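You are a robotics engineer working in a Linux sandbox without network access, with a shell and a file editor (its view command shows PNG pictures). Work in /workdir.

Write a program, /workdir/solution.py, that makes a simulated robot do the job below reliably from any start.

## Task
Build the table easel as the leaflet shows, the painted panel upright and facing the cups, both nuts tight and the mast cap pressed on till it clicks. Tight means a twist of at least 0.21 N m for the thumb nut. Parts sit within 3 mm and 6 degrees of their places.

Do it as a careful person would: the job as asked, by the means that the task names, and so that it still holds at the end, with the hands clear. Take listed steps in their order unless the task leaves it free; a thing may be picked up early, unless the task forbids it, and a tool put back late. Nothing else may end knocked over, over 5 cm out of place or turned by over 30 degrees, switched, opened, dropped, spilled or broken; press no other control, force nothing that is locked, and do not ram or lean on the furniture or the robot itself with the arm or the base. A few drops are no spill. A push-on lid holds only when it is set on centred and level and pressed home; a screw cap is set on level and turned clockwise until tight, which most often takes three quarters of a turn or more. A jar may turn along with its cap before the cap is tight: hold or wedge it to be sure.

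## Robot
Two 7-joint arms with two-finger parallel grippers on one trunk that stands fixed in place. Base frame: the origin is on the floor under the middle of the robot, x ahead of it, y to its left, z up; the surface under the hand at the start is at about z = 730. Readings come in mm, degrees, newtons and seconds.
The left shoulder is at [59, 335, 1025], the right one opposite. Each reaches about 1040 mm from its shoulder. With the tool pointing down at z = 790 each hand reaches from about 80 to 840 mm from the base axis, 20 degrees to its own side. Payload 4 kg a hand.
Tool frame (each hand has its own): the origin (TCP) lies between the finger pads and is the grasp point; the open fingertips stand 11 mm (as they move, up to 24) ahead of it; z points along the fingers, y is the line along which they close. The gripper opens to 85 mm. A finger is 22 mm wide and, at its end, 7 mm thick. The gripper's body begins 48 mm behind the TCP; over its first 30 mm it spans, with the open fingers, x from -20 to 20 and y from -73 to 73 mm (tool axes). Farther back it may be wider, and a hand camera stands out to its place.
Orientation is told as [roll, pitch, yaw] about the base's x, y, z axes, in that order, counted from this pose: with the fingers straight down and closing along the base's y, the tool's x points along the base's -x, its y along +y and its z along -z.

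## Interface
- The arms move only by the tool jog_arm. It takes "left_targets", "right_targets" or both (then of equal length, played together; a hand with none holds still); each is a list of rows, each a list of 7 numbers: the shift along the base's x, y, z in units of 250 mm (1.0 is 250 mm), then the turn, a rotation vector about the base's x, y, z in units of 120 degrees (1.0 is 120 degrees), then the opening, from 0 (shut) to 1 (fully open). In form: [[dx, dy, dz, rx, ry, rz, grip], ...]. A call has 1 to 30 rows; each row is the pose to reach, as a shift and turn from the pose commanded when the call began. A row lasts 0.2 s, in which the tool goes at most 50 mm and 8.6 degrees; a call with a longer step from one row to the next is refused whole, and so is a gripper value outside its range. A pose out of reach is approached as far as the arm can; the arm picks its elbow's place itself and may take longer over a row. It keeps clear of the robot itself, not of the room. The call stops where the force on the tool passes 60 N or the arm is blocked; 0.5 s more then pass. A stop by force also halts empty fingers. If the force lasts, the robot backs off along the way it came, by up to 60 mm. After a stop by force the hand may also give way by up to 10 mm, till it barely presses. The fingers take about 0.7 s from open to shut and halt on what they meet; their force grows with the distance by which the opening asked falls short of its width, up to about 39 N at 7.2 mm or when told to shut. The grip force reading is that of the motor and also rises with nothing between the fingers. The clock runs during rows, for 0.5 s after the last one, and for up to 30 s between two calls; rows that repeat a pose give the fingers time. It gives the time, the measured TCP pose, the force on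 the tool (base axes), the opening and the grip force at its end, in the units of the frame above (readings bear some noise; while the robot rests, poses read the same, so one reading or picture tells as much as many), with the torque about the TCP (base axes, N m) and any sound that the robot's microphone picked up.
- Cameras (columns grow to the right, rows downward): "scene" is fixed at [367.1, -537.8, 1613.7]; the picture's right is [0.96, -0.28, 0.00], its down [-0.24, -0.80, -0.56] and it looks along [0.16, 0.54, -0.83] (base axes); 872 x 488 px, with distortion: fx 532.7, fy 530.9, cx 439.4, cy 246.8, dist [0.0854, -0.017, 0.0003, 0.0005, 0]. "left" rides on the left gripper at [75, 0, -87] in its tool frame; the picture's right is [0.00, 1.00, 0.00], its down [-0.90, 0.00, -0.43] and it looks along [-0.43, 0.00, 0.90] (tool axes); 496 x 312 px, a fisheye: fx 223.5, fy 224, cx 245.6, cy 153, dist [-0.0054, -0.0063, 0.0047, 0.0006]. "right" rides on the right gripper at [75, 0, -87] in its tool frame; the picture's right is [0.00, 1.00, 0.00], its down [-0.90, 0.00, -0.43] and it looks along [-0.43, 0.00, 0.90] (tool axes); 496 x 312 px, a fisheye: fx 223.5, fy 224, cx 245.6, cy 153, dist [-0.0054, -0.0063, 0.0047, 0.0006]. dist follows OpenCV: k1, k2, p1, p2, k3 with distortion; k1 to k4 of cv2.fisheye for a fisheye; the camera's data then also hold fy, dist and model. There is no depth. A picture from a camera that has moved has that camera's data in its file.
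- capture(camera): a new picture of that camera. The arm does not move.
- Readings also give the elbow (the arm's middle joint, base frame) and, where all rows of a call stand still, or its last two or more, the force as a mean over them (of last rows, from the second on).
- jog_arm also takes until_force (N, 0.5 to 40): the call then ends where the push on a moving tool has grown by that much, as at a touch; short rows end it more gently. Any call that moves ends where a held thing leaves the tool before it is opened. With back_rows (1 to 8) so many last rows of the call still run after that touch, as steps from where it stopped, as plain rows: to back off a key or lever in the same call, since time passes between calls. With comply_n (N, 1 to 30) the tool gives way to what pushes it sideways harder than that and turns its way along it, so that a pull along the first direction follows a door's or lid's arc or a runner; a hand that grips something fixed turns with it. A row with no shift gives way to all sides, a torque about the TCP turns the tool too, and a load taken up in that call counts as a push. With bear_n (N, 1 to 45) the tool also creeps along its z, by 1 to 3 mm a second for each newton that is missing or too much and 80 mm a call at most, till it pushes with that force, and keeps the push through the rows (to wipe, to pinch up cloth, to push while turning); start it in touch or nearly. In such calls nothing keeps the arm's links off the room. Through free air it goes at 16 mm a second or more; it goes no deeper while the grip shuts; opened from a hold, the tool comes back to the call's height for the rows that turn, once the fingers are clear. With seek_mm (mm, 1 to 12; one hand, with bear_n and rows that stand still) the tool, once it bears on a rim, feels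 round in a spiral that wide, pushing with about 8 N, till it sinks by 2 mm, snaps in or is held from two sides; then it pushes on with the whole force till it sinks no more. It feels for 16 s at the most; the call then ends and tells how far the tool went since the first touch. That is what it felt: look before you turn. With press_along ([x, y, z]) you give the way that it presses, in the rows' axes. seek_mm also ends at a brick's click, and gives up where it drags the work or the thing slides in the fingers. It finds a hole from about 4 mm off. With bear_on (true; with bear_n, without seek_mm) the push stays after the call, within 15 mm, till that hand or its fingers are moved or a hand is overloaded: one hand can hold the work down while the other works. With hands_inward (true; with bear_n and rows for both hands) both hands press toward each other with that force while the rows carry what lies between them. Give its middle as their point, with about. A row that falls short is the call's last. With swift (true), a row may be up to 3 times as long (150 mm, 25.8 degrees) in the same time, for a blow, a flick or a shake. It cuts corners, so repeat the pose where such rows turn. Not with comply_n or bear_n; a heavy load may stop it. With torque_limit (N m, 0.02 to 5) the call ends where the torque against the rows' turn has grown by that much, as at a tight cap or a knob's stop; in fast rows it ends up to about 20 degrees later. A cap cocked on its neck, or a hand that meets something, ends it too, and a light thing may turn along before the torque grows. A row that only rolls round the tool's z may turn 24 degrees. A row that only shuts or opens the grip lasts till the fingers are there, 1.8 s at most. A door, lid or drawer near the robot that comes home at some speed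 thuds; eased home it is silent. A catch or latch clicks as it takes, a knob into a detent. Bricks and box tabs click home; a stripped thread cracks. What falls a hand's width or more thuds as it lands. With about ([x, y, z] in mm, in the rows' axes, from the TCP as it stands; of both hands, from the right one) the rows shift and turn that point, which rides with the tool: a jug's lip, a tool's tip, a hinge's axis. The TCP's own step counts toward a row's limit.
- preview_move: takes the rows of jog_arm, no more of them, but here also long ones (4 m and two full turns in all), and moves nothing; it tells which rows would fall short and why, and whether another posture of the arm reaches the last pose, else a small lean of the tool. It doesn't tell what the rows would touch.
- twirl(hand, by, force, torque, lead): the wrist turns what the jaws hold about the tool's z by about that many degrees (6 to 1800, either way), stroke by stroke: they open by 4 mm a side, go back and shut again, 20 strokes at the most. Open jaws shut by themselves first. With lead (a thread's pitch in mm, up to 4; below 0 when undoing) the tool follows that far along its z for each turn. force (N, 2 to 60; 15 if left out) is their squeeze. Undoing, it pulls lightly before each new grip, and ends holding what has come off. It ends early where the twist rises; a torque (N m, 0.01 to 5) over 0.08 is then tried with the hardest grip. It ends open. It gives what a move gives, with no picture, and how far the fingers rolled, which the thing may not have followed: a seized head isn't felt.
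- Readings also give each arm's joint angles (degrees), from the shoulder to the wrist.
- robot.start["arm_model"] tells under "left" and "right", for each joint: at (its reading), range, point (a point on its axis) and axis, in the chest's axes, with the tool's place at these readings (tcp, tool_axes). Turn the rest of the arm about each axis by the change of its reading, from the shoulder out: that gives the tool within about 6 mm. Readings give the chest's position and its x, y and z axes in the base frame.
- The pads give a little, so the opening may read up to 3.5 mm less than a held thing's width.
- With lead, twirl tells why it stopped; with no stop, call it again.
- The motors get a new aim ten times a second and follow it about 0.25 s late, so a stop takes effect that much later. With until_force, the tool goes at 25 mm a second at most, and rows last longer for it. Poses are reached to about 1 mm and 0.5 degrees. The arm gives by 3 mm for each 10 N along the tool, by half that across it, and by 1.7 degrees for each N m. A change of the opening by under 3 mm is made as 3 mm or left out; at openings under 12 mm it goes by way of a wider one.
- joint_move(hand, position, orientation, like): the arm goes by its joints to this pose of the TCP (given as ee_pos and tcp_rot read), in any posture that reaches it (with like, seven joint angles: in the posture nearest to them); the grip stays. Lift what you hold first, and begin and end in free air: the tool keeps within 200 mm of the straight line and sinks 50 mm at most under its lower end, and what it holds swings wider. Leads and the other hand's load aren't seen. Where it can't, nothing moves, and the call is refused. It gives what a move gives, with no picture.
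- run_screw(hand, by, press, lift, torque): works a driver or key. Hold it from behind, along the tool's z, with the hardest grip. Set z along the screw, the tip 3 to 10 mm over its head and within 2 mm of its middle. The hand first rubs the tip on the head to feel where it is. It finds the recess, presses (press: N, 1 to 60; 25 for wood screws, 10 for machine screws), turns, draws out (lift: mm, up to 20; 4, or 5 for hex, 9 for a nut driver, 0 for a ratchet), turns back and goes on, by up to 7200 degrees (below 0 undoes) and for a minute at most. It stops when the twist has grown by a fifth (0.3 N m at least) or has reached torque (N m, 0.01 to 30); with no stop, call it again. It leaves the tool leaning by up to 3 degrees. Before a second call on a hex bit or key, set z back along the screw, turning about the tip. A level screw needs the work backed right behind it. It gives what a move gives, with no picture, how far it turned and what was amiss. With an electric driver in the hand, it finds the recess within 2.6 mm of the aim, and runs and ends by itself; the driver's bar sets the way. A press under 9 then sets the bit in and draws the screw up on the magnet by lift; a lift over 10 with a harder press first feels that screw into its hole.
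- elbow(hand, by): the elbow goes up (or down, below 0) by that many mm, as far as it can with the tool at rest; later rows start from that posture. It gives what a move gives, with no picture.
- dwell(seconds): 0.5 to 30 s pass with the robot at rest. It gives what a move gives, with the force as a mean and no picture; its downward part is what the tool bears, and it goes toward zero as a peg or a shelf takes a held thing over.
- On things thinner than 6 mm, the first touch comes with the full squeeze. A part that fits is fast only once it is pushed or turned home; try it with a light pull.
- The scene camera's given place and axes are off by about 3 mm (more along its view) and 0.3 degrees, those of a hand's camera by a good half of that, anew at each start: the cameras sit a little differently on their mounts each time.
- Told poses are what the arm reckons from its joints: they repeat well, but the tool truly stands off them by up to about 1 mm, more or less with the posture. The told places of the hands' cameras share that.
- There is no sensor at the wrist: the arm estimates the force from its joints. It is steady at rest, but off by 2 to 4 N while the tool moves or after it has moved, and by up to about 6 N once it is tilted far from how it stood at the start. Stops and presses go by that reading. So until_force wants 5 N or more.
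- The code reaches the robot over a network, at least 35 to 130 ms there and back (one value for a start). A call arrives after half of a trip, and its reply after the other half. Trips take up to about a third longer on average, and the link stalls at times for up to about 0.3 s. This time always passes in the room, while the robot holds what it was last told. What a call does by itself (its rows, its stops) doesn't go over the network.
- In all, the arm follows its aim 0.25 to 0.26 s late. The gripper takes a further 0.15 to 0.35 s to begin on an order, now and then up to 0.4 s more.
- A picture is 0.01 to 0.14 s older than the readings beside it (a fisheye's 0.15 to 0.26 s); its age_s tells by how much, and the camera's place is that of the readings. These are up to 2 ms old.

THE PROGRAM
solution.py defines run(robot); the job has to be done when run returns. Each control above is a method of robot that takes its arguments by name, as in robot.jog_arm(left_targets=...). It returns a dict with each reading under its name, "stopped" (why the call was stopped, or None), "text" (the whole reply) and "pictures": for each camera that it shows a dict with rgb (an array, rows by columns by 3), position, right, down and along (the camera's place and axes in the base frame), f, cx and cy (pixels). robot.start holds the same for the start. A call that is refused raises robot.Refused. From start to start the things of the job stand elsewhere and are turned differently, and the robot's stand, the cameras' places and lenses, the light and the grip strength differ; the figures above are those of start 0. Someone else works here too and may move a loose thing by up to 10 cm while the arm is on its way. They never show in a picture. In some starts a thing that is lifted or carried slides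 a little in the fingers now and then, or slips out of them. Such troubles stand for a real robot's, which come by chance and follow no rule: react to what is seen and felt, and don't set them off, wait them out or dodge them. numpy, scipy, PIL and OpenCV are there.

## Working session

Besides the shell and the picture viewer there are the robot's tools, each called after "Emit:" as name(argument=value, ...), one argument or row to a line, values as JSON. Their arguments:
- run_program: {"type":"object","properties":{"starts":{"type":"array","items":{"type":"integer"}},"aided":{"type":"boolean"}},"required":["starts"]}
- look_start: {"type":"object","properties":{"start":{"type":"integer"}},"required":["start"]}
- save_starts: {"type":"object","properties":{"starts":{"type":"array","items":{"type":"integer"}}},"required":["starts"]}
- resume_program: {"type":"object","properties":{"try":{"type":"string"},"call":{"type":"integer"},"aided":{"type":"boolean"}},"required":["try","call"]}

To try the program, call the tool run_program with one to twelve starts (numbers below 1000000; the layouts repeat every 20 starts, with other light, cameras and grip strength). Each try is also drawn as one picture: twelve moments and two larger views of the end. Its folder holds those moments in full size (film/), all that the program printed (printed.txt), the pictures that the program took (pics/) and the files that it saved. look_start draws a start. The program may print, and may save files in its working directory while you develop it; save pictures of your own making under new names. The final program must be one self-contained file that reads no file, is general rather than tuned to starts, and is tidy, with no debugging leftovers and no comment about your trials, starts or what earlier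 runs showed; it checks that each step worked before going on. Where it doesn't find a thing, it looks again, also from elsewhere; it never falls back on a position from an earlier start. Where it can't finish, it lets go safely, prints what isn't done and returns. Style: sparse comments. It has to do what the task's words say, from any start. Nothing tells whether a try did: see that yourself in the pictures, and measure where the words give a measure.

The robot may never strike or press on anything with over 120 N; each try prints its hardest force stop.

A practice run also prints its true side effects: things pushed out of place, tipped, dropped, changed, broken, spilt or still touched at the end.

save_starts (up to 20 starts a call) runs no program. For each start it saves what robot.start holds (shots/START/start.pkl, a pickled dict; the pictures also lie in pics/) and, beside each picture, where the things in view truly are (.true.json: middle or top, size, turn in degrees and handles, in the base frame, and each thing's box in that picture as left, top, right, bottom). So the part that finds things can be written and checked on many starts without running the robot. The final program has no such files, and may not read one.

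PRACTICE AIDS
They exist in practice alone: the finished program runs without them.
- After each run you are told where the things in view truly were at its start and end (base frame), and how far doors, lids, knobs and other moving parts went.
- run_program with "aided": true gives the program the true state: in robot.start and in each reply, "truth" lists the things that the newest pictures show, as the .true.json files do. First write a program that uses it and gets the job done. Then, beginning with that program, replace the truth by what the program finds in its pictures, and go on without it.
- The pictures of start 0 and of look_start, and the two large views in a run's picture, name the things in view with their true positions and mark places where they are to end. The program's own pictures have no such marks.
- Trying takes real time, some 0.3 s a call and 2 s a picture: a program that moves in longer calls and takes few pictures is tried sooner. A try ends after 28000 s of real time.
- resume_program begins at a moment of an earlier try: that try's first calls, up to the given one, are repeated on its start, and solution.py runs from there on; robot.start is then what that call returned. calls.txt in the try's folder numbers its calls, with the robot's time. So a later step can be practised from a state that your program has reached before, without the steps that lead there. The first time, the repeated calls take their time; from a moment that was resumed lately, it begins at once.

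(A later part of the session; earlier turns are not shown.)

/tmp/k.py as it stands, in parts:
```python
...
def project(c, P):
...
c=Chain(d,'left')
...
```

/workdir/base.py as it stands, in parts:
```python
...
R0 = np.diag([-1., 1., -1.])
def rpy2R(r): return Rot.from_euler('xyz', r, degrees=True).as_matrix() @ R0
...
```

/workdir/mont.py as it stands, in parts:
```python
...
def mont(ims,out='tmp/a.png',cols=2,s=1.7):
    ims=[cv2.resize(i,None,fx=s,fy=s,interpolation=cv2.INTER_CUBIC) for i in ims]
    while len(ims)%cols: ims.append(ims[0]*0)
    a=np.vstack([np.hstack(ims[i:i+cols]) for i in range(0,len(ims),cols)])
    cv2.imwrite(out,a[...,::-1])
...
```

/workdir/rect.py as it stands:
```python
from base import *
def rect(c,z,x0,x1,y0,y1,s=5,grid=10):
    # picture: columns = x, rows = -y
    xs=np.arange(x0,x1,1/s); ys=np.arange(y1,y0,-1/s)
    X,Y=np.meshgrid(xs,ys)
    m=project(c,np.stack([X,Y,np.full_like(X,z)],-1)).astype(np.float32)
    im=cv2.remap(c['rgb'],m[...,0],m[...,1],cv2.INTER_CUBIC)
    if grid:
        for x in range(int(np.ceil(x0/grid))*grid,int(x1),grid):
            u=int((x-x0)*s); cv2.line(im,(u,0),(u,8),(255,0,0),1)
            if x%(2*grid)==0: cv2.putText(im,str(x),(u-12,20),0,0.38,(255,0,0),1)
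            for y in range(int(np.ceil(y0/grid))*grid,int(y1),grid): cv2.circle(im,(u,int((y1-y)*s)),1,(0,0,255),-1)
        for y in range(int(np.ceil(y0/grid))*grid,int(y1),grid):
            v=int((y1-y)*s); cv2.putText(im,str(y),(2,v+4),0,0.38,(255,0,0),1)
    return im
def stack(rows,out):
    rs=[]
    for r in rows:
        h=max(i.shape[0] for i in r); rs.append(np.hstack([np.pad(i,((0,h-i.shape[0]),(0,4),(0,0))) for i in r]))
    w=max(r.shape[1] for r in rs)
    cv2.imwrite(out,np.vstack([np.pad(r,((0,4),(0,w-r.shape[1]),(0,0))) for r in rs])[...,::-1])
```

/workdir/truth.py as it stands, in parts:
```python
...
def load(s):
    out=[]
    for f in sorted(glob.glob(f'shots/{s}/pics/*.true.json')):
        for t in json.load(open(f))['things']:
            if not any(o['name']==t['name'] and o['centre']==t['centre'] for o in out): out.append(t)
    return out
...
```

Emit:
run_program(
  starts=[2,3,5,6],
  aided=true,
)

```text
start 2: the program ran to its end; ended at 28 s after 24 calls; force stops 0; side effects: none; picture: runs/007_start2/film.png
truly, at the start (base frame, mm): easel upright middle [552.0, 340.0, 752.0], turned -90.0 degrees; thick washer middle [415.0, -35.0, 752.0], turned -90.0 degrees; white water cup middle [443.0, -240.0, 759.0], turned -175.0 degrees; easel upright middle [552.0, 396.0, 752.0], turned -90.0 degrees; thick washer middle [415.0, -85.0, 752.0], turned -90.0 degrees; white water cup middle [745.0, 255.0, 749.0], turned -94.0 degrees; dark peg middle [503.0, -25.0, 750.0], turned -90.0 degrees; dark peg middle [503.0, -77.0, 750.0], turned -90.0 degrees; dark peg middle [487.0, -129.0, 750.0], turned -90.0 degrees; grooved ledge middle [425.0, 155.0, 757.0], turned -90.0 degrees; easel cross rail middle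 [466.0, 600.0, 746.0], turned 0.0 degrees; short mast middle [462.0, 527.0, 749.0], turned -90.0 degrees; painted panel middle [648.0, -145.0, 817.0], turned -90.0 degrees; panel clamp middle [558.0, 497.0, 753.0], turned -38.0 degrees; thumb nut middle [547.0, -150.0, 749.0], turned 75.0 degrees; thumb nut middle [384.0, -209.0, 749.0], turned 111.0 degrees
truly, at the end (base frame, mm): easel upright middle [552.0, 340.0, 752.0], turned -90.0 degrees; thick washer middle [415.0, -35.0, 752.0], turned -90.0 degrees; white water cup middle [443.0, -240.0, 759.0], turned -175.0 degrees; easel upright middle [552.0, 396.0, 752.0], turned -90.0 degrees; thick washer middle [415.0, -85.0, 752.0], turned -90.0 degrees; white water cup middle [745.0, 255.0, 749.0], turned -94.0 degrees; dark peg middle [503.0, -25.0, 750.0], turned -90.0 degrees; dark peg middle [503.0, -77.0, 750.0], turned -90.0 degrees; dark peg middle [487.0, -129.0, 750.0], turned -90.0 degrees; grooved ledge middle [425.0, 155.0, 757.0], turned -90.0 degrees; easel cross rail middle [466.0, 600.0, 746.0], turned 0.0 degrees; short mast middle [462.0, 527.0, 749.0], turned -90.0 degrees; painted panel middle [648.0, -145.0, 817.0], turned -90.0 degrees; panel clamp middle [558.0, 497.0, 753.0], turned -38.0 degrees; thumb nut middle [547.0, -150.0, 749.0], turned 75.0 degrees; thumb nut middle [384.0, -209.0, 749.0], turned 111.0 degrees
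wall 1798858951.3172004
far 1.2 [-0.1 -0.3 -0.2] [ 0.1  0.2 -0.1] [-1.5, 0.5, -1.5]
hold 2.8 [-0.2 -0.3 -0.1] [0. 0. 0.] [-1.1, 0.6, -1.3]
down 3.7 [ 0.1 -0.2  0. ] [ 0.   0.  -0.1] [-1.0, 1.5, 0.0]
hold 4.5 [0.1 0.1 0.3] [ 0.   0.  -0.1] [-0.5, 1.9, 0.0]
x.3 5.3 [-0.2  0.   0.3] [ 0.   0.  -0.1] [-0.5, 1.9, 0.0]
x.3 6.0 [-0.5  0.   0.3] [ 0.   0.  -0.1] [-0.6, 1.9, 0.0]
x.3 6.8 [ 0.1 -0.2  0.2] [ 0.   0.  -0.1] [-0.9, 1.8, -0.9]
x.3 7.6 [-0.2 -0.1  0.3] [0. 0. 0.] [-0.9, 1.8, -1.1]
y30 8.4 [-0.6  0.4  0.4] [-0.1 -0.1 -0.1] [-0.1, 0.2, 1.7]
back slow 10.2 [-0.1  0.1  0.3] [ 0.   0.  -0.1] [0.2, 3.4, -0.4]
z5 10.9 [-0.3  0.2  0.6] [0. 0. 0.] [0.1, 1.7, -1.1]
back 12.5 [ 0.3 -0.3  0.5] [0. 0. 0.] [0.0, 1.2, 0.4]
far 16.2 [ 0.  -0.7  0.5] [-0.1 -0.   0. ] [-2.1, 3.4, -4.6]
hold 17.8 [ 0.  -0.5  0.5] [-0.1 -0.   0.1] [-2.1, 3.4, -4.7]
down 18.8 [-0.7 -0.2  0.5] [-0.1 -0.   0.1] [-1.7, 1.7, -2.2]
hold 19.6 [ 0.1 -0.8  0.1] [-0.2  0.1  0. ] [-1.9, 1.8, -1.8]
x.3 20.3 [-0.2 -0.8  0.3] [-0.1 -0.   0.1] [-1.9, 1.7, -1.8]
x.3 21.1 [-0.2  0.3  0.3] [-0.1  0.1  0.2] [-1.9, 1.1, -1.6]
x.3 21.9 [-0.5  0.2  0.4] [-0.1 -0.   0.1] [-1.9, 1.1, -1.6]
x.3 22.6 [0.4 0.  0.5] [-0.2  0.1  0.1] [-1.1, 0.9, -1.6]
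y30 23.4 [-0.8 -0.3  0.4] [-0.2  0.1  0. ] [-1.4, 1.0, -2.4]
back slow 25.2 [-0.3  0.  -0.1] [-0.1 -0.   0.1] [0.1, 0.9, -1.8]
z5 25.9 [ 0.3  0.  -0.3] [-0.2  0.1  0. ] [0.9, 0.6, -2.8]
back 27.5 [0.4 0.  0.2] [-0.1 -0.   0.1] [-0.1, 0.9, -0.9]
wall 1798858980.4722567 29.155056953430176

start 3: the program ran to its end; ended at 27 s after 24 calls; force stops 0; side effects: none; picture: runs/007_start3/film.png
truly, at the start (base frame, mm): easel upright middle [502.0, 340.0, 752.0], turned -90.0 degrees; thick washer middle [365.0, -35.0, 752.0], turned -90.0 degrees; white water cup middle [471.0, -177.0, 759.0], turned 151.0 degrees; easel upright middle [502.0, 396.0, 752.0], turned -90.0 degrees; thick washer middle [365.0, -85.0, 752.0], turned -90.0 degrees; white water cup middle [545.0, -133.0, 759.0], turned 110.0 degrees; dark peg middle [453.0, -25.0, 750.0], turned -90.0 degrees; dark peg middle [453.0, -77.0, 750.0], turned -90.0 degrees; dark peg middle [437.0, -129.0, 750.0], turned -90.0 degrees; grooved ledge middle [375.0, 155.0, 757.0], turned -90.0 degrees; easel cross rail middle [490.0, 460.0, 753.0], turned 0.0 degrees; short mast middle [412.0, 527.0, 749.0], turned -90.0 degrees; painted panel middle [598.0, -145.0, 817.0], turned -90.0 degrees; panel clamp middle [556.0, 603.0, 743.0], turned 11.0 degrees; thumb nut middle [506.0, -236.0, 749.0], turned 113.0 degrees; thumb nut middle [326.0, -106.0, 749.0], turned 88.0 degrees
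truly, at the end (base frame, mm): easel upright middle [502.0, 340.0, 752.0], turned -90.0 degrees; thick washer middle [365.0, -35.0, 752.0], turned -90.0 degrees; white water cup middle [471.0, -177.0, 759.0], turned 151.0 degrees; easel upright middle [502.0, 396.0, 752.0], turned -90.0 degrees; thick washer middle [365.0, -85.0, 752.0], turned -90.0 degrees; white water cup middle [545.0, -133.0, 759.0], turned 110.0 degrees; dark peg middle [453.0, -25.0, 750.0], turned -90.0 degrees; dark peg middle [453.0, -77.0, 750.0], turned -90.0 degrees; dark peg middle [437.0, -129.0, 750.0], turned -90.0 degrees; grooved ledge middle [375.0, 155.0, 757.0], turned -90.0 degrees; easel cross rail middle [490.0, 460.0, 753.0], turned 0.0 degrees; short mast middle [412.0, 527.0, 749.0], turned -90.0 degrees; painted panel middle [598.0, -145.0, 817.0], turned -90.0 degrees; panel clamp middle [556.0, 603.0, 743.0], turned 11.0 degrees; thumb nut middle [506.0, -236.0, 749.0], turned 113.0 degrees; thumb nut middle [326.0, -106.0, 749.0], turned 88.0 degrees
wall 1798858954.1057994
far 1.2 [ 0.4 -0.1 -0.1] [0.2 0.1 0.1] [2.1, 1.3, 0.6]
hold 2.7 [ 0.2 -0.2  0.5] [0. 0. 0.] [1.5, 2.1, 1.1]
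down 3.7 [ 0.3 -0.5 -0.2] [0.1 0.  0.1] [2.8, -1.1, 1.0]
hold 4.5 [ 0.2 -0.3  0.3] [0.  0.  0.1] [2.4, -1.1, 1.2]
x.3 5.2 [-0.1 -0.3  0.3] [0.  0.  0.1] [2.6, -1.2, 1.0]
x.3 6.0 [-0.4 -0.3  0.2] [0.  0.  0.1] [2.7, -1.0, 1.2]
x.3 6.8 [0.2 0.4 0.2] [0.  0.  0.1] [2.8, 0.8, 1.3]
x.3 7.6 [-0.2  0.4  0.2] [0.  0.  0.1] [2.6, 0.7, 1.3]
y30 8.5 [ 0.6 -0.3  0.4] [0.  0.  0.1] [1.0, -0.4, 2.1]
back slow 10.3 [ 0.3 -0.4  0. ] [0.  0.  0.1] [3.3, 2.3, 0.0]
z5 11.0 [0.6 0.1 0.4] [0.  0.  0.1] [1.6, 0.0, -2.4]
back 12.6 [ 0.9  0.  -0.2] [0.  0.  0.1] [0.5, 0.5, 1.0]
far 15.6 [-0.2 -0.7  0.1] [-0.1 -0.  -0.2] [2.1, 1.7, -2.0]
hold 17.1 [-0.1 -0.2 -0.2] [-0.1  0.1 -0.1] [2.3, 2.2, -1.7]
down 18.1 [ 0.  -0.5 -0.1] [ 0.   0.1 -0.1] [4.4, 0.8, -0.5]
hold 18.9 [0.  0.  0.3] [0.  0.1 0. ] [2.2, 1.0, -0.8]
x.3 19.6 [-0.3  0.   0.4] [0.  0.1 0. ] [2.1, 1.1, -0.8]
x.3 20.4 [-0.6 -0.1  0.3] [0.  0.1 0. ] [2.2, 1.1, -0.8]
x.3 21.2 [ 0.8 -0.3  0.3] [-0.1  0.1 -0.1] [1.2, 0.9, -0.1]
x.3 22.0 [ 0.5 -0.3  0.3] [0.  0.1 0. ] [1.3, 0.9, 0.0]
y30 22.9 [-0.4  0.   0.2] [-0.   0.1 -0.2] [0.4, 0.1, -3.0]
back slow 24.7 [0.  0.  0.4] [0.  0.1 0. ] [3.6, 2.7, -1.0]
z5 25.4 [0.  0.3 0.3] [-0.1  0.1 -0.1] [2.3, 3.5, -4.4]
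back 27.0 [-0.2  0.2 -0.2] [ 0.   0.1 -0.1] [1.7, 1.7, -1.7]
wall 1798858985.1367037 31.030904531478882

start 5: the program ran to its end; ended at 26 s after 24 calls; force stops 0; side effects: none; picture: runs/007_start5/film.png
truly, at the start (base frame, mm): easel upright middle [502.0, 240.0, 752.0], turned -90.0 degrees; thick washer middle [365.0, -135.0, 752.0], turned -90.0 degrees; white water cup middle [490.0, -325.0, 759.0], turned -26.0 degrees; easel upright middle [502.0, 296.0, 752.0], turned -90.0 degrees; thick washer middle [365.0, -185.0, 752.0], turned -90.0 degrees; white water cup middle [547.0, -257.0, 759.0], turned 149.0 degrees; dark peg middle [453.0, -125.0, 750.0], turned -90.0 degrees; dark peg middle [453.0, -177.0, 750.0], turned -90.0 degrees; dark peg middle [437.0, -229.0, 750.0], turned -90.0 degrees; grooved ledge middle [375.0, 55.0, 757.0], turned -90.0 degrees; easel cross rail middle [623.0, 451.0, 753.0], turned -47.0 degrees; short mast middle [412.0, 427.0, 749.0], turned -90.0 degrees; painted panel middle [598.0, -245.0, 817.0], turned -90.0 degrees; panel clamp middle [472.0, 484.0, 749.0], turned -79.0 degrees; thumb nut middle [314.0, -119.0, 740.0], turned 74.0 degrees; thumb nut middle [413.0, -353.0, 749.0], turned 153.0 degrees
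truly, at the end (base frame, mm): easel upright middle [502.0, 240.0, 752.0], turned -90.0 degrees; thick washer middle [365.0, -135.0, 752.0], turned -90.0 degrees; white water cup middle [490.0, -325.0, 759.0], turned -26.0 degrees; easel upright middle [502.0, 296.0, 752.0], turned -90.0 degrees; thick washer middle [365.0, -185.0, 752.0], turned -90.0 degrees; white water cup middle [547.0, -257.0, 759.0], turned 149.0 degrees; dark peg middle [453.0, -125.0, 750.0], turned -90.0 degrees; dark peg middle [453.0, -177.0, 750.0], turned -90.0 degrees; dark peg middle [437.0, -229.0, 750.0], turned -90.0 degrees; grooved ledge middle [375.0, 55.0, 757.0], turned -90.0 degrees; easel cross rail middle [623.0, 451.0, 753.0], turned -47.0 degrees; short mast middle [412.0, 427.0, 749.0], turned -90.0 degrees; painted panel middle [598.0, -245.0, 817.0], turned -90.0 degrees; panel clamp middle [472.0, 484.0, 749.0], turned -79.0 degrees; thumb nut middle [314.0, -119.0, 740.0], turned 74.0 degrees; thumb nut middle [413.0, -353.0, 749.0], turned 153.0 degrees
wall 1798858951.869674
far 1.0 [ 0.2 -0.6  0. ] [0.1 0.3 0.1] [-2.5, 0.0, -0.9]
hold 2.5 [-0.1 -0.2 -0.2] [0.  0.  0.1] [-3.4, 1.3, -0.7]
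down 3.5 [ 0.  -0.8 -0.6] [0.1 0.  0. ] [-1.4, 0.4, -0.1]
hold 4.2 [ 0.1 -0.3  0. ] [0.  0.  0.1] [-1.6, 0.5, -0.2]
x.3 5.0 [-0.2 -0.3  0.1] [0.  0.  0.1] [-1.6, 0.5, -0.2]
x.3 5.7 [ 0.5 -0.2  0.1] [0.  0.  0.1] [-3.0, 1.6, -1.0]
x.3 6.5 [ 0.1 -0.2  0.1] [0.  0.  0.1] [-3.0, 1.5, -1.0]
x.3 7.3 [-0.2 -0.2  0.1] [0.  0.  0.1] [-3.0, 1.5, -1.0]
y30 8.0 [-0.7 -0.4  0.3] [-0.1  0.   0. ] [-2.9, 0.5, -1.3]
back slow 9.8 [ 0.2  0.  -0.3] [0.1 0.  0.1] [-1.2, 1.8, -1.7]
z5 10.5 [ 0.5 -0.3  0.1] [0.  0.  0.1] [-2.6, 0.5, 0.0]
back 12.1 [-0.1  0.4  0.1] [0.  0.  0.1] [-1.1, 0.3, -0.7]
far 14.7 [ 0.2 -0.9  0.2] [-0.1 -0.  -0.1] [-2.2, 4.1, 0.3]
hold 16.3 [ 0.4 -0.4  0.2] [ 0.  -0.1  0. ] [-1.9, 5.0, 1.1]
down 17.4 [ 0.  -0.3 -0.5] [-0.  -0.1 -0.1] [-0.8, 4.8, 1.7]
hold 18.1 [ 0.1 -0.1 -0.1] [ 0.  -0.1  0. ] [-0.9, 4.8, 1.7]
x.3 18.9 [-0.2 -0.1  0. ] [ 0.  -0.1  0. ] [-0.9, 4.8, 1.7]
x.3 19.6 [0.4 0.  0. ] [ 0.  -0.1  0. ] [-1.5, 3.2, 1.3]
x.3 20.4 [ 0.  -0.1  0. ] [ 0.  -0.1  0. ] [-1.6, 3.2, 1.3]
x.3 21.1 [-0.3 -0.1  0. ] [ 0.  -0.1  0. ] [-1.6, 3.3, 1.2]
y30 21.9 [ 0.1 -0.5 -0.5] [-0.1 -0.1 -0.2] [0.1, 3.3, -0.1]
back slow 23.6 [0.7 0.1 0.2] [ 0.  -0.1  0. ] [-1.4, 3.9, -0.4]
z5 24.4 [ 0.2 -0.3 -0.3] [-0.  -0.1 -0.1] [-1.7, 2.3, -0.2]
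back 25.9 [ 0.1  0.3 -0.3] [ 0.  -0.1  0. ] [-3.8, 4.5, 1.8]
wall 1798858979.2340875 27.36441397666931

start 6: the program ran to its end; ended at 28 s after 24 calls; force stops 0; side effects: none; picture: runs/007_start6/film.png
truly, at the start (base frame, mm): easel upright middle [502.0, 240.0, 752.0], turned -90.0 degrees; thick washer middle [365.0, -135.0, 752.0], turned -90.0 degrees; white water cup middle [459.0, -304.0, 759.0], turned -84.0 degrees; easel upright middle [502.0, 296.0, 752.0], turned -90.0 degrees; thick washer middle [365.0, -185.0, 752.0], turned -90.0 degrees; white water cup middle [551.0, -315.0, 759.0], turned -45.0 degrees; dark peg middle [453.0, -125.0, 750.0], turned -90.0 degrees; dark peg middle [453.0, -177.0, 750.0], turned -90.0 degrees; dark peg middle [437.0, -229.0, 750.0], turned -90.0 degrees; grooved ledge middle [375.0, 55.0, 757.0], turned -90.0 degrees; easel cross rail middle [490.0, 360.0, 753.0], turned 0.0 degrees; short mast middle [412.0, 427.0, 749.0], turned -90.0 degrees; painted panel middle [598.0, -245.0, 817.0], turned -90.0 degrees; panel clamp middle [373.0, 497.0, 743.0], turned -25.0 degrees; thumb nut middle [390.0, -273.0, 749.0], turned -95.0 degrees; thumb nut middle [352.0, -227.0, 749.0], turned -13.0 degrees
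truly, at the end (base frame, mm): easel upright middle [502.0, 240.0, 752.0], turned -90.0 degrees; thick washer middle [365.0, -135.0, 752.0], turned -90.0 degrees; white water cup middle [459.0, -304.0, 759.0], turned -84.0 degrees; easel upright middle [502.0, 296.0, 752.0], turned -90.0 degrees; thick washer middle [365.0, -185.0, 752.0], turned -90.0 degrees; white water cup middle [551.0, -315.0, 759.0], turned -45.0 degrees; dark peg middle [453.0, -125.0, 750.0], turned -90.0 degrees; dark peg middle [453.0, -177.0, 750.0], turned -90.0 degrees; dark peg middle [437.0, -229.0, 750.0], turned -90.0 degrees; grooved ledge middle [375.0, 55.0, 757.0], turned -90.0 degrees; easel cross rail middle [490.0, 360.0, 753.0], turned 0.0 degrees; short mast middle [412.0, 427.0, 749.0], turned -90.0 degrees; painted panel middle [598.0, -245.0, 817.0], turned -90.0 degrees; panel clamp middle [373.0, 497.0, 743.0], turned -25.0 degrees; thumb nut middle [390.0, -273.0, 749.0], turned -95.0 degrees; thumb nut middle [352.0, -227.0, 749.0], turned -13.0 degrees
wall 1798858953.47887
far 1.2 [ 0.  -0.4 -0.1] [0.  0.2 0. ] [-1.4, -0.1, -0.3]
hold 2.9 [-0.1 -0.5 -0.1] [-0.1  0.   0. ] [-1.3, 0.0, -0.6]
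down 3.9 [ 0.1 -0.3 -0.1] [0.  0.  0.1] [-1.1, 1.0, -0.6]
hold 4.7 [ 0.1 -0.3  0.1] [-0.1  0.   0. ] [-1.2, 1.1, -0.6]
x.3 5.6 [-0.2 -0.3  0.1] [-0.1  0.   0. ] [-1.2, 1.1, -0.7]
x.3 6.4 [-0.5 -0.3  0.1] [-0.1  0.   0. ] [-1.2, 1.0, -0.6]
x.3 7.2 [ 0.1 -0.4  0. ] [-0.1  0.   0. ] [-1.1, 1.2, -0.8]
x.3 8.1 [-0.2 -0.3  0. ] [-0.1  0.   0. ] [-1.1, 1.2, -0.8]
y30 8.9 [-0.2 -0.2  0.2] [-0.2 -0.1 -0. ] [-0.3, 1.7, -1.3]
back slow 10.8 [ 0.1 -0.3 -0.2] [0. 0. 0.] [-1.2, 0.2, -1.7]
z5 11.6 [-0.4  0.1  0.1] [-0.1  0.   0. ] [-0.8, -0.2, -0.9]
back 13.3 [-0.1 -0.3  0. ] [-0.1  0.   0. ] [-0.8, -0.1, 0.0]
far 16.1 [-0.1  0.  -0.1] [0.  0.  0.2] [-0.5, -0.1, -0.8]
hold 17.7 [-0.1  0.1 -0.1] [ 0.1 -0.   0.2] [-0.2, -0.2, -0.7]
down 18.8 [ 0.  -0.9 -0.2] [ 0.1 -0.   0.2] [0.7, 0.4, -0.5]
hold 19.6 [ 0.  -0.8  0.2] [ 0.1 -0.   0.2] [0.9, 0.3, -0.3]
x.3 20.4 [-0.2  0.4  0.3] [ 0.1 -0.   0.2] [1.0, 0.0, -0.1]
x.3 21.3 [-0.5  0.2  0.3] [ 0.1 -0.   0.2] [1.0, -0.2, -0.2]
x.3 22.2 [ 0.2 -0.1  0.2] [ 0.1 -0.   0.2] [0.8, -0.4, -0.1]
x.3 23.0 [-0.1 -0.1  0.2] [ 0.1 -0.   0.2] [0.8, -0.4, -0.2]
y30 23.8 [-0.6 -0.3  0.2] [ 0.1 -0.   0.1] [0.3, 1.0, -0.9]
back slow 25.7 [-0.4 -0.3 -0.3] [ 0.1 -0.   0.1] [0.7, 0.3, -1.3]
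z5 26.5 [ 0.4 -0.3 -0.4] [ 0.1 -0.   0.2] [0.4, 0.3, -1.4]
back 28.1 [-0.3 -0.5 -0.1] [ 0.1 -0.   0.1] [0.3, 0.9, -1.9]
wall 1798858980.070538 26.591668367385864
```

```bash
cd /workdir
cat > exhelp.py <<'E'
LOG=open('log.txt','w',buffering=1)
def log(*a): print(*a,file=LOG)
def Ry(a): return Rot.from_euler('y',a,degrees=True).as_matrix()
def Rx(a): return Rot.from_euler('x',a,degrees=True).as_matrix()
def Rz(a): return Rot.from_euler('z',a,degrees=True).as_matrix()
class Bot:
    def __init__(s, robot):
        s.r = robot; s.last = dict(robot.start); s.pics=[]
        s.grip = {h:(0.0 if s.last[h+'_grasp_force']>5 else min(1,s.last[h+'_opening']/85)) for h in ('left','right')}
        s.cmd={h:s.pose(h) for h in ('left','right')}
    def upd(s, o):
        s.last.update(o); return o
    def pose(s, h):
        return np.array(s.last[h+'_ee_pos']), rpy2R(s.last[h+'_tcp_rot'])
    def sync(s,h): s.cmd[h]=s.pose(h)
    def rel(s,h,d,n=1,rv=(0,0,0),hold=0,**kw):
        rows=[[float(x) for x in list(np.array(d)*(i+1)/n/250)+list(np.array(rv)*(i+1)/n/120)+[s.grip[h]]] for i in range(n)]
        o=s.upd(s.r.jog_arm(**{h+'_targets': rows+rows[-1:]*hold}, **kw))
        p,R=s.cmd[h]; s.cmd[h]=(p+d,Rot.from_rotvec(np.array(rv,float),degrees=True).as_matrix()@R)
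        if o['stopped'] or 'bear_n' in kw or 'comply_n' in kw or 'about' in kw: s.sync(h)
        if o['stopped']: log('STOP',o['stopped'][:150])
        return o
    def move(s, h, p=None, R=None, g=None, step=45, **kw):
        p0, Rc = s.cmd[h]
        p = p0 if p is None else np.array(p, float); R = Rc if R is None else R
        if g is not None: s.grip[h] = g/85
        rv = Rot.from_matrix(R@Rc.T).as_rotvec(degrees=True); d = p-p0
        n = int(max(1, np.ceil(np.linalg.norm(d)/step), np.ceil(np.linalg.norm(rv)/8)))
        o=s.rel(h,d,n,rv,**kw)
        if np.linalg.norm(s.pose(h)[0]-p)>4: s.say('SHORT of %s'%p,h)
        return o
    def cap(s, cam):
        o = s.upd(s.r.capture(camera=cam)); c = dict(o['pictures'][cam]); 
        c['hands']={h:(*s.pose(h),s.last[h+'_opening']) for h in ('left','right')}; c['cam']=cam; c['truth']=o.get('truth')
        s.pics.append(c); log('pic',len(s.pics)-1); return c
    def say(s, tag, h):
        o=s.last; ex=[l[:160] for l in o['text'].split('\n') if not l.startswith(('left_','right_','chest','t:','left joints','right joints','stopped'))]
        log(tag,'t',o['t'],o[h+'_ee_pos'],o[h+'_tcp_rot'],'F',o[h+'_ft_force'],'M',o[h+'_moment'],'op',o[h+'_opening'],o[h+'_grasp_force'],*ex)
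    def jaw(s,h,w):
        s.grip[h]=w/85; return s.rel(h,[0,0,0],1,hold=1)
    def truth(s,*names):
        log('  ',[(t['name'],t['centre'],t['yaw'],t['tilt']) for t in s.last.get('truth',[]) if any(n in t['name'] for n in names)])
    def save(s): pickle.dump(s.pics, open('pics.pkl','wb'))
E
cat > show.sh <<'E'
#!/bin/bash
d=$(ls -d runs/* | tail -1); echo $d; sed 's/, /,/g' $d/log.txt | cut -c1-${2:-260}  | tail -${1:-200}
E
cat base.py exhelp.py > solution.py; cat >> solution.py <<'E'
def run(robot):
    b = Bot(robot); h='left'
    b.move('right', [500,-130,1020],R0)
    R=Rz(-90)@Ry(-65)@R0
    b.move(h,[500,200,1100],Rz(-45)@Ry(-65)@R0)
    b.move(h,np.array([490,130,1090])-R@[75,0,-87],R)
    b.cap(h)
    b.jaw('right',20); b.cap(h)
    b.move('right',None,Rz(-90)@R0); b.cap(h)
    b.jaw('right',50); b.cap(h)
    b.jaw('right',85); b.cap(h)
    b.move('right', [450,-300,1050],R0)
    b.move(h,[500,200,1050],Rz(-45)@Ry(-65)@R0)
    for y0,y1 in [(240,-35),(296,145)]:
        R=rpy2R([0,30,0])
        b.move(h,[570,y0,900],R,g=36)
        b.move(h,[570,y0,800],R)
        b.move(h,[570,y0,770.5],R,until_force=8)
        b.jaw(h,0); b.say('shut',h)
        b.move(h,[570,y0,930],R)
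        R=rpy2R([0,-60,0])
        b.move(h,[591.5,y1,930],R)
        b.move(h,[591.5,y1,892],R); b.say('over',h); b.cap(h)
        b.move(h,[591.5,y1,864],R,until_force=8); b.say('in',h)
        if b.pose(h)[0][2]>872:
            b.rel(h,[0,0,0],1,bear_n=10,seek_mm=4,press_along=[0,0,-1]); b.say('seek',h)
        b.jaw(h,40)
        b.rel(h,[-60,0,35],3); b.cap(h); b.truth('upright')
        b.move(h,[450,y1+100,1000],rpy2R([0,-20,0]))
    b.move(h,[450,350,1050],R0)
    h='right'
    for y0,y1 in [(-125,145),(-177,-35)]:
        R=Ry(-25)@R0
        # head spans x 481..495, axis z 750
        off=np.array([-21,0,19.5])
        P=np.array([495,y0,750])+off
        b.move(h,P+[0,0,60],R,g=34); b.cap(h)
        b.move(h,P,R,until_force=8); b.say('down',h)
        b.jaw(h,0); b.say('shut',h); b.cap(h)
        b.move(h,P+[0,0,70],R)
        T=np.array([600,y1,800])+off
        b.move(h,T+[-50,0,20],R)
        b.move(h,T+[-34,0,0],R); b.cap(h); b.truth('peg'); b.say('before',h)
        b.move(h,T+[2,0,0],R,until_force=6); b.say('in',h); b.cap(h); b.truth('peg','upright')
        if b.pose(h)[0][0]<T[0]-3:
            b.rel(h,[0,0,0],1,bear_n=10,seek_mm=4,press_along=[1,0,0]); b.say('seek',h)
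        b.jaw(h,30); b.rel(h,[-30,0,50],2); b.cap(h); b.truth('peg','upright')
        b.move(h,[450,-100,900])
    b.move(h,[450,-300,1050],R0)
    b.cap('scene'); b.save()
E
```

```text
(no output)
```

Emit:
run_program(
  starts=[1],
  aided=true,
)

```text
start 1: the program ran to its end; ended at 102 s after 73 calls; force stops 0; side effects: none; picture: runs/008_start1/film.png
truly, at the start (base frame, mm): easel upright middle [552.0, 240.0, 752.0], turned -90.0 degrees; thick washer middle [415.0, -135.0, 752.0], turned -90.0 degrees; white water cup middle [559.0, -340.0, 759.0], turned 136.0 degrees; easel upright middle [552.0, 296.0, 752.0], turned -90.0 degrees; thick washer middle [415.0, -185.0, 752.0], turned -90.0 degrees; white water cup middle [651.0, -141.0, 759.0], turned 17.0 degrees; dark peg middle [503.0, -125.0, 750.0], turned -90.0 degrees; dark peg middle [503.0, -177.0, 750.0], turned -90.0 degrees; dark peg middle [487.0, -229.0, 750.0], turned -90.0 degrees; grooved ledge middle [425.0, 55.0, 757.0], turned -90.0 degrees; easel cross rail middle [540.0, 360.0, 753.0], turned 0.0 degrees; short mast middle [462.0, 427.0, 749.0], turned -90.0 degrees; painted panel middle [648.0, -245.0, 817.0], turned -90.0 degrees; panel clamp middle [612.0, 495.0, 746.0], turned 111.0 degrees; thumb nut middle [454.0, -384.0, 742.0], turned -116.0 degrees; thumb nut middle [505.0, -270.0, 749.0], turned -13.0 degrees
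truly, at the end (base frame, mm): easel upright middle [552.0, 240.0, 752.0], turned -90.0 degrees; thick washer middle [415.0, -135.0, 752.0], turned -90.0 degrees; white water cup middle [559.0, -340.0, 759.0], turned 136.0 degrees; easel upright middle [610.0, 145.0, 850.0], turned -91.0 degrees; thick washer middle [415.0, -185.0, 752.0], turned -90.0 degrees; white water cup middle [651.0, -141.0, 759.0], turned 17.0 degrees; dark peg middle [608.0, 146.0, 800.0], turned -91.0 degrees; dark peg middle [622.0, -35.0, 774.0], turned -91.0 degrees; dark peg middle [487.0, -229.0, 750.0], turned -90.0 degrees; grooved ledge middle [425.0, 55.0, 757.0], turned -90.0 degrees; easel cross rail middle [540.0, 360.0, 753.0], turned 0.0 degrees; short mast middle [462.0, 427.0, 749.0], turned -90.0 degrees; painted panel middle [648.0, -245.0, 817.0], turned -90.0 degrees; panel clamp middle [612.0, 496.0, 746.0], turned 111.0 degrees; thumb nut middle [454.0, -384.0, 742.0], turned -114.0 degrees; thumb nut middle [505.0, -270.0, 749.0], turned -13.0 degrees
```

```bash
cd /workdir; ./show.sh; d=$(ls -d runs/* | tail -1); python3 - <<E
import pickle,mont
p=pickle.load(open('$d/pics.pkl','rb'))
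mont.mont([p[i]['rgb'][::-1,::-1] for i in (0,1,2,4)]+[p[i]['rgb'][::-1,::-1] for i in (11,13)],'tmp/a.png',2,1.6)
E
```

```text
runs/008_start1
SHORT of [ 490.           19.4548529  1121.20529526] t 6.6 [492.3,52.4,1116.6] [-0.2,-64.9,-81.5] F [0.6,-0.5,-2.2] M [-0.39,0.2,-0.27] op 85.0 0.0 left hand out of reach,approached as far as the arm can: row 5 (row 5: joint 7 at its end (1 is at the shoulder)
pic 0
pic 1
pic 2
pic 3
pic 4
SHORT of [ 500.  200. 1050.] t 20.2 [501.6,234.3,1045.7] [0.3,-65.0,-36.8] F [1.3,-0.9,-2.4] M [-0.3,-0.2,-0.21] op 85.0 0.0
SHORT of [570. 240. 900.] t 23.6 [572.0,272.6,895.5] [9.6,29.8,4.2] F [-0.6,-1.3,-1.1] M [-0.03,0.05,0.1] op 35.5 0.1
SHORT of [570. 240. 800.] t 24.8 [571.3,273.9,795.8] [9.8,29.8,4.2] F [-1.4,-0.8,0.8] M [0.02,-0.27,-0.05] op 35.5 0.1
STOP stopped in row 1 (left hand): the force on the tool changed by as much as was asked; the commanded pose now lies on the row's line,as far along as th
SHORT of [570.  240.  770.5] t 26.4 [572.0,272.9,784.1] [9.7,29.7,4.2] F [-2.8,-0.4,2.4] M [-0.05,-0.42,-0.06] op 35.5 0.0
shut t 28.1 [573.0,272.6,787.3] [9.7,29.5,4.2] F [-0.8,-0.6,6.5] M [-0.15,-0.16,-0.11] op 0.0 17.9
STOP stopped in row 3 (left hand): the held thing left the tool; the commanded pose is now the measured one
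SHORT of [570. 240. 930.] t 29.1 [571.2,256.9,857.9] [5.0,29.6,1.8] F [-4.1,-1.1,0.7] M [-0.09,-0.56,-0.09] op 0.0 22.9
over t 33.1 [591.3,-35.6,892.3] [0.1,-60.0,0.0] F [2.3,-2.5,-1.1] M [0.15,-0.02,0.31] op 0.0 22.6
pic 5
in t 35.0 [591.4,-35.4,863.4] [0.2,-60.0,-0.1] F [2.6,-1.3,0.2] M [0.12,0.17,0.09] op 0.0 22.5
pic 6
   [('easel upright',[552.0,240.0,752.0],-90.0,90),('easel upright',[552.0,288.0,752.0],-96.0,90)]
shut t 46.5 [570.0,296.0,770.2] [0.1,30.1,0.1] F [-1.9,-2.3,1.8] M [0.21,-0.37,-0.12] op 19.9 27.7
over t 53.7 [591.7,145.3,891.0] [0.1,-59.9,-0.1] F [2.3,-1.1,-2.0] M [0.17,0.14,0.09] op 19.9 28.3
pic 7
in t 55.6 [592.2,145.1,867.2] [0.1,-60.1,-0.1] F [2.2,-0.5,2.2] M [0.23,0.08,0.03] op 19.9 27.8
pic 8
   [('easel upright',[552.0,240.0,752.0],-90.0,90),('easel upright',[610.0,145.0,850.0],-90.0,0)]
pic 9
down t 68.6 [473.1,-124.3,769.5] [0.2,-24.7,0.1] F [1.3,2.9,1.0] M [-0.32,0.16,-0.04] op 33.9 0.1
shut t 70.0 [473.2,-124.5,769.5] [0.2,-24.7,0.1] F [1.3,2.8,1.2] M [-0.32,0.15,-0.04] op 16.0 28.2
pic 10
pic 11
   [('dark peg',[575.0,144.0,800.0],-91.0,91),('dark peg',[503.0,-177.0,750.0],-90.0,90),('dark peg',[487.0,-229.0,750.0],-90.0,90)]
before t 75.7 [544.3,144.3,819.8] [0.2,-25.2,0.4] F [1.3,1.2,0.5] M [-0.02,0.22,0.0] op 16.0 27.7 taken
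in t 77.9 [579.1,144.4,819.9] [0.2,-24.9,0.1] F [-1.6,1.8,2.6] M [-0.14,0.34,0.09] op 16.0 27.6
pic 12
   [('easel upright',[552.0,240.0,752.0],-90.0,90),('easel upright',[613.0,144.0,850.0],-90.0,2),('dark peg',[609.0,144.0,800.0],-91.0,90),('dark peg',[503.0,-177.0,750.0],-90.0,90),('dark peg',[487.0,-229.0,750.0],-90.0,90)]
pic 13
   [('easel upright',[552.0,240.0,752.0],-90.0,90),('easel upright',[610.0,145.0,850.0],-91.0,0),('dark peg',[608.0,146.0,800.0],-91.0,90),('dark peg',[503.0,-177.0,750.0],-90.0,90),('dark peg',[487.0,-229.0,750.0],-90.0,90)]
pic 14
down t 87.8 [473.4,-176.6,770.0] [0.2,-24.9,0.2] F [1.1,1.2,1.7] M [-0.01,0.19,0.01] op 34.3 0.1
shut t 89.2 [473.4,-176.8,770.0] [0.2,-24.9,0.1] F [1.3,1.3,1.8] M [-0.02,0.22,0.01] op 16.0 27.6
pic 15
pic 16
   [('dark peg',[608.0,146.0,800.0],-91.0,90),('dark peg',[574.0,-35.0,800.0],-91.0,90),('dark peg',[487.0,-229.0,750.0],-90.0,90)]
before t 93.6 [544.7,-34.0,819.7] [0.1,-25.2,0.1] F [2.1,1.7,0.2] M [-0.1,0.34,-0.05] op 16.0 27.9 taken
in t 95.8 [580.6,-35.0,819.1] [0.1,-25.2,0.1] F [1.7,0.5,0.8] M [-0.03,0.2,0.07] op 16.0 27.9
pic 17
   [('easel upright',[552.0,240.0,752.0],-90.0,90),('easel upright',[610.0,145.0,850.0],-91.0,0),('dark peg',[608.0,146.0,800.0],-91.0,90),('dark peg',[610.0,-35.0,799.0],-91.0,90),('dark peg',[487.0,-229.0,750.0],-90.0,90)]
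pic 18
   [('easel upright',[552.0,240.0,752.0],-90.0,90),('easel upright',[610.0,145.0,850.0],-91.0,0),('dark peg',[608.0,146.0,800.0],-91.0,90),('dark peg',[622.0,-35.0,774.0],-91.0,84),('dark peg',[487.0,-229.0,750.0],-90.0,90)]
pic 19
```

View /workdir/tmp/a.png

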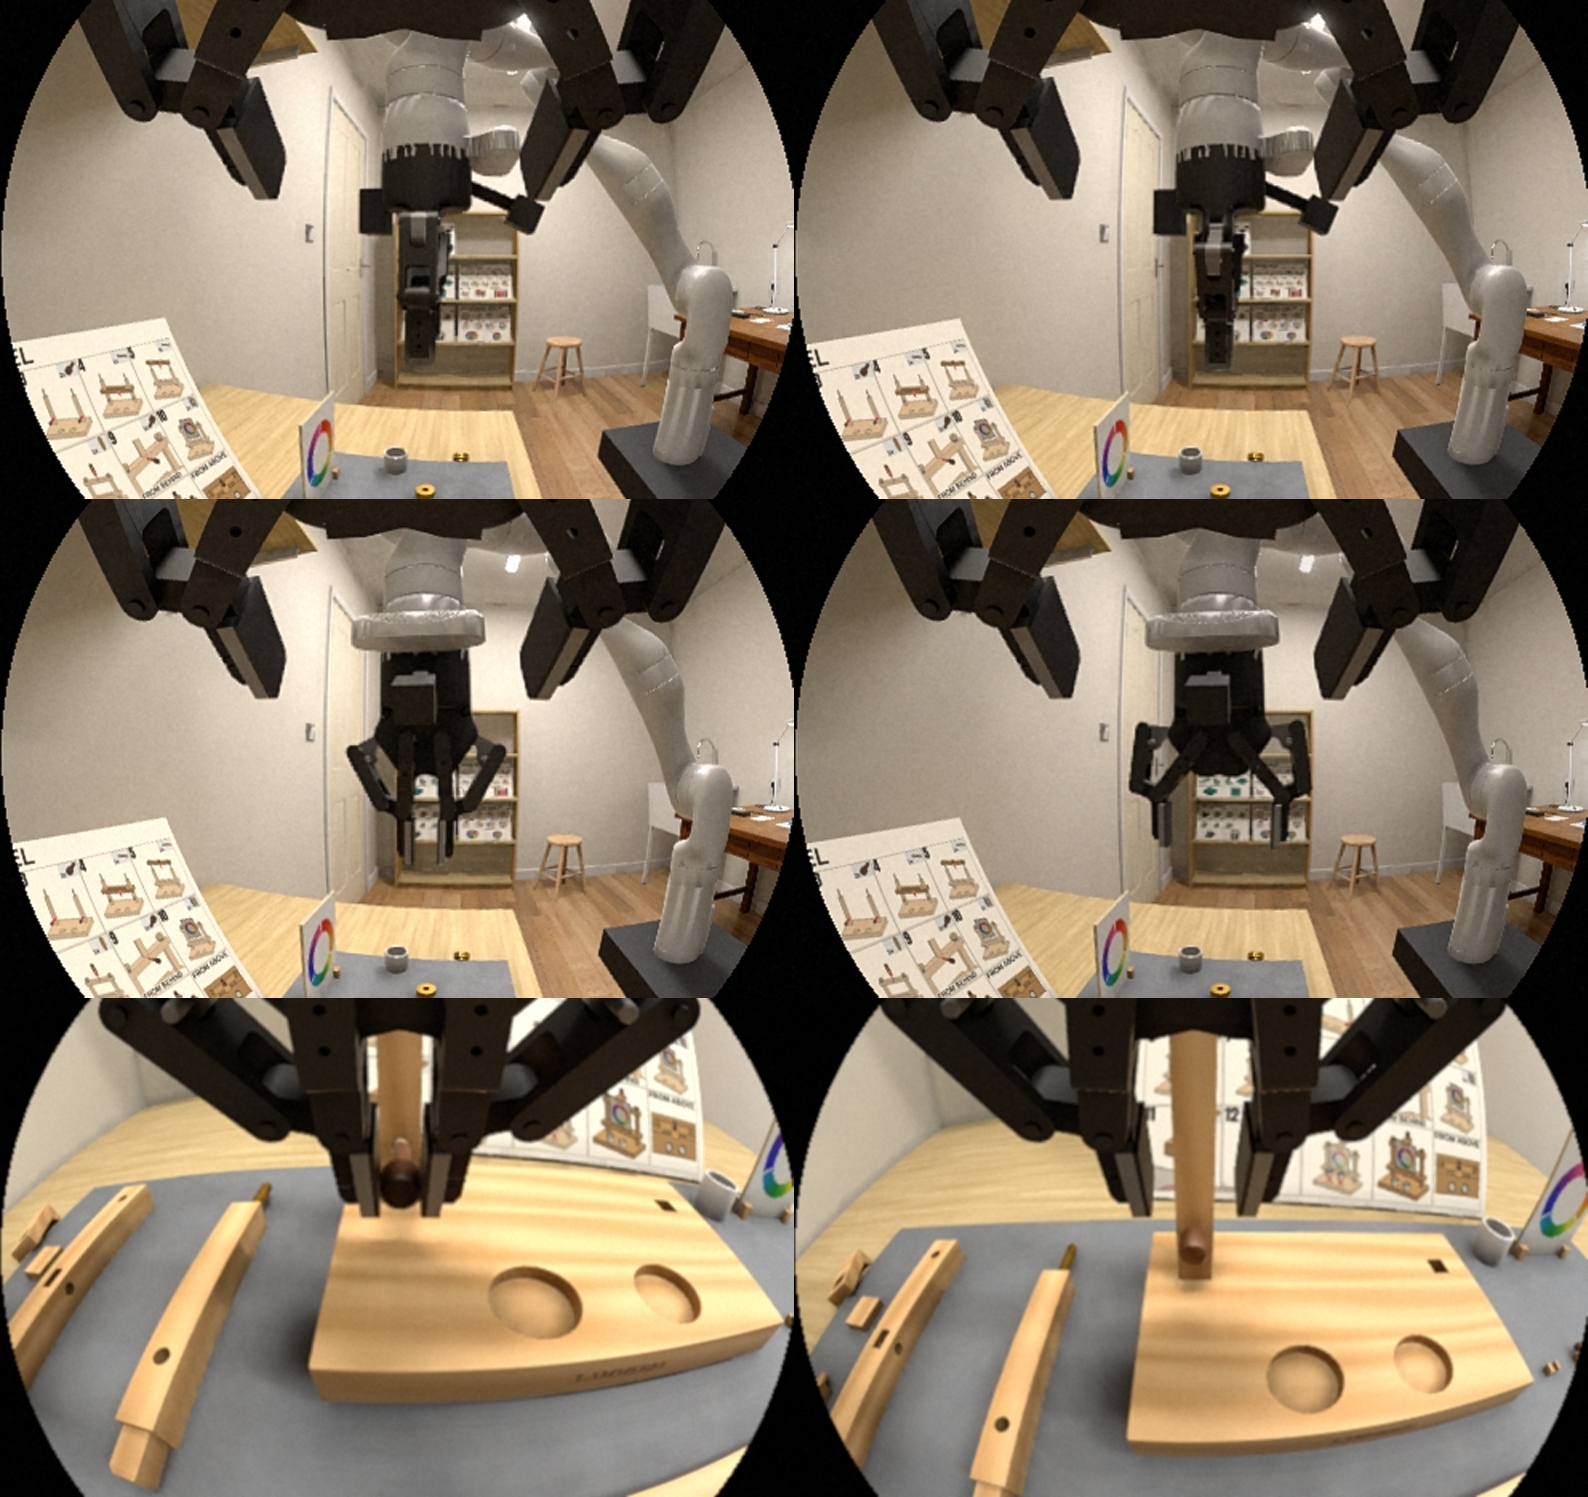

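```bash
cd /workdir
python3 - <<'E'
from rect import *
p=pickle.load(open('runs/008_start1/pics.pkl','rb'))
def tool(c,axis,lim,s=2.6,off=0):
    P,R,w=c['hands']['right']
    us=np.arange(lim[0],lim[1],1/s); zs=np.arange(-230,40,1/s)
    U,Z=np.meshgrid(us,zs)
    L=np.zeros(U.shape+(3,)); L[...,axis]=U; L[...,2]=Z; L[...,1-axis]=off
    m=project(c,L@R.T+P).astype(np.float32)
    im=cv2.remap(c['rgb'],m[...,0],m[...,1],cv2.INTER_CUBIC)
    im=(255*(im/255.)**0.6).astype(np.uint8)
    for u in range(-120,121,20):
        if lim[0]<=u<lim[1]:
            cv2.putText(im,str(u),(int((u-lim[0])*s)-10,10),0,0.35,(255,0,0),1)
            for z in range(-220,40,20): cv2.circle(im,(int((u-lim[0])*s),int((z+230)*s)),1,(255,0,0),-1)
    for z in range(-220,40,20): cv2.putText(im,str(z),(0,int((z+230)*s)+4),0,0.35,(255,0,0),1)
    return im
stack([[tool(p[1],0,(-80,120)),tool(p[2],1,(-85,85),off=10),tool(p[4],1,(-85,85),off=10)]],'tmp/a.png')
E
```

```text
(no output)
```

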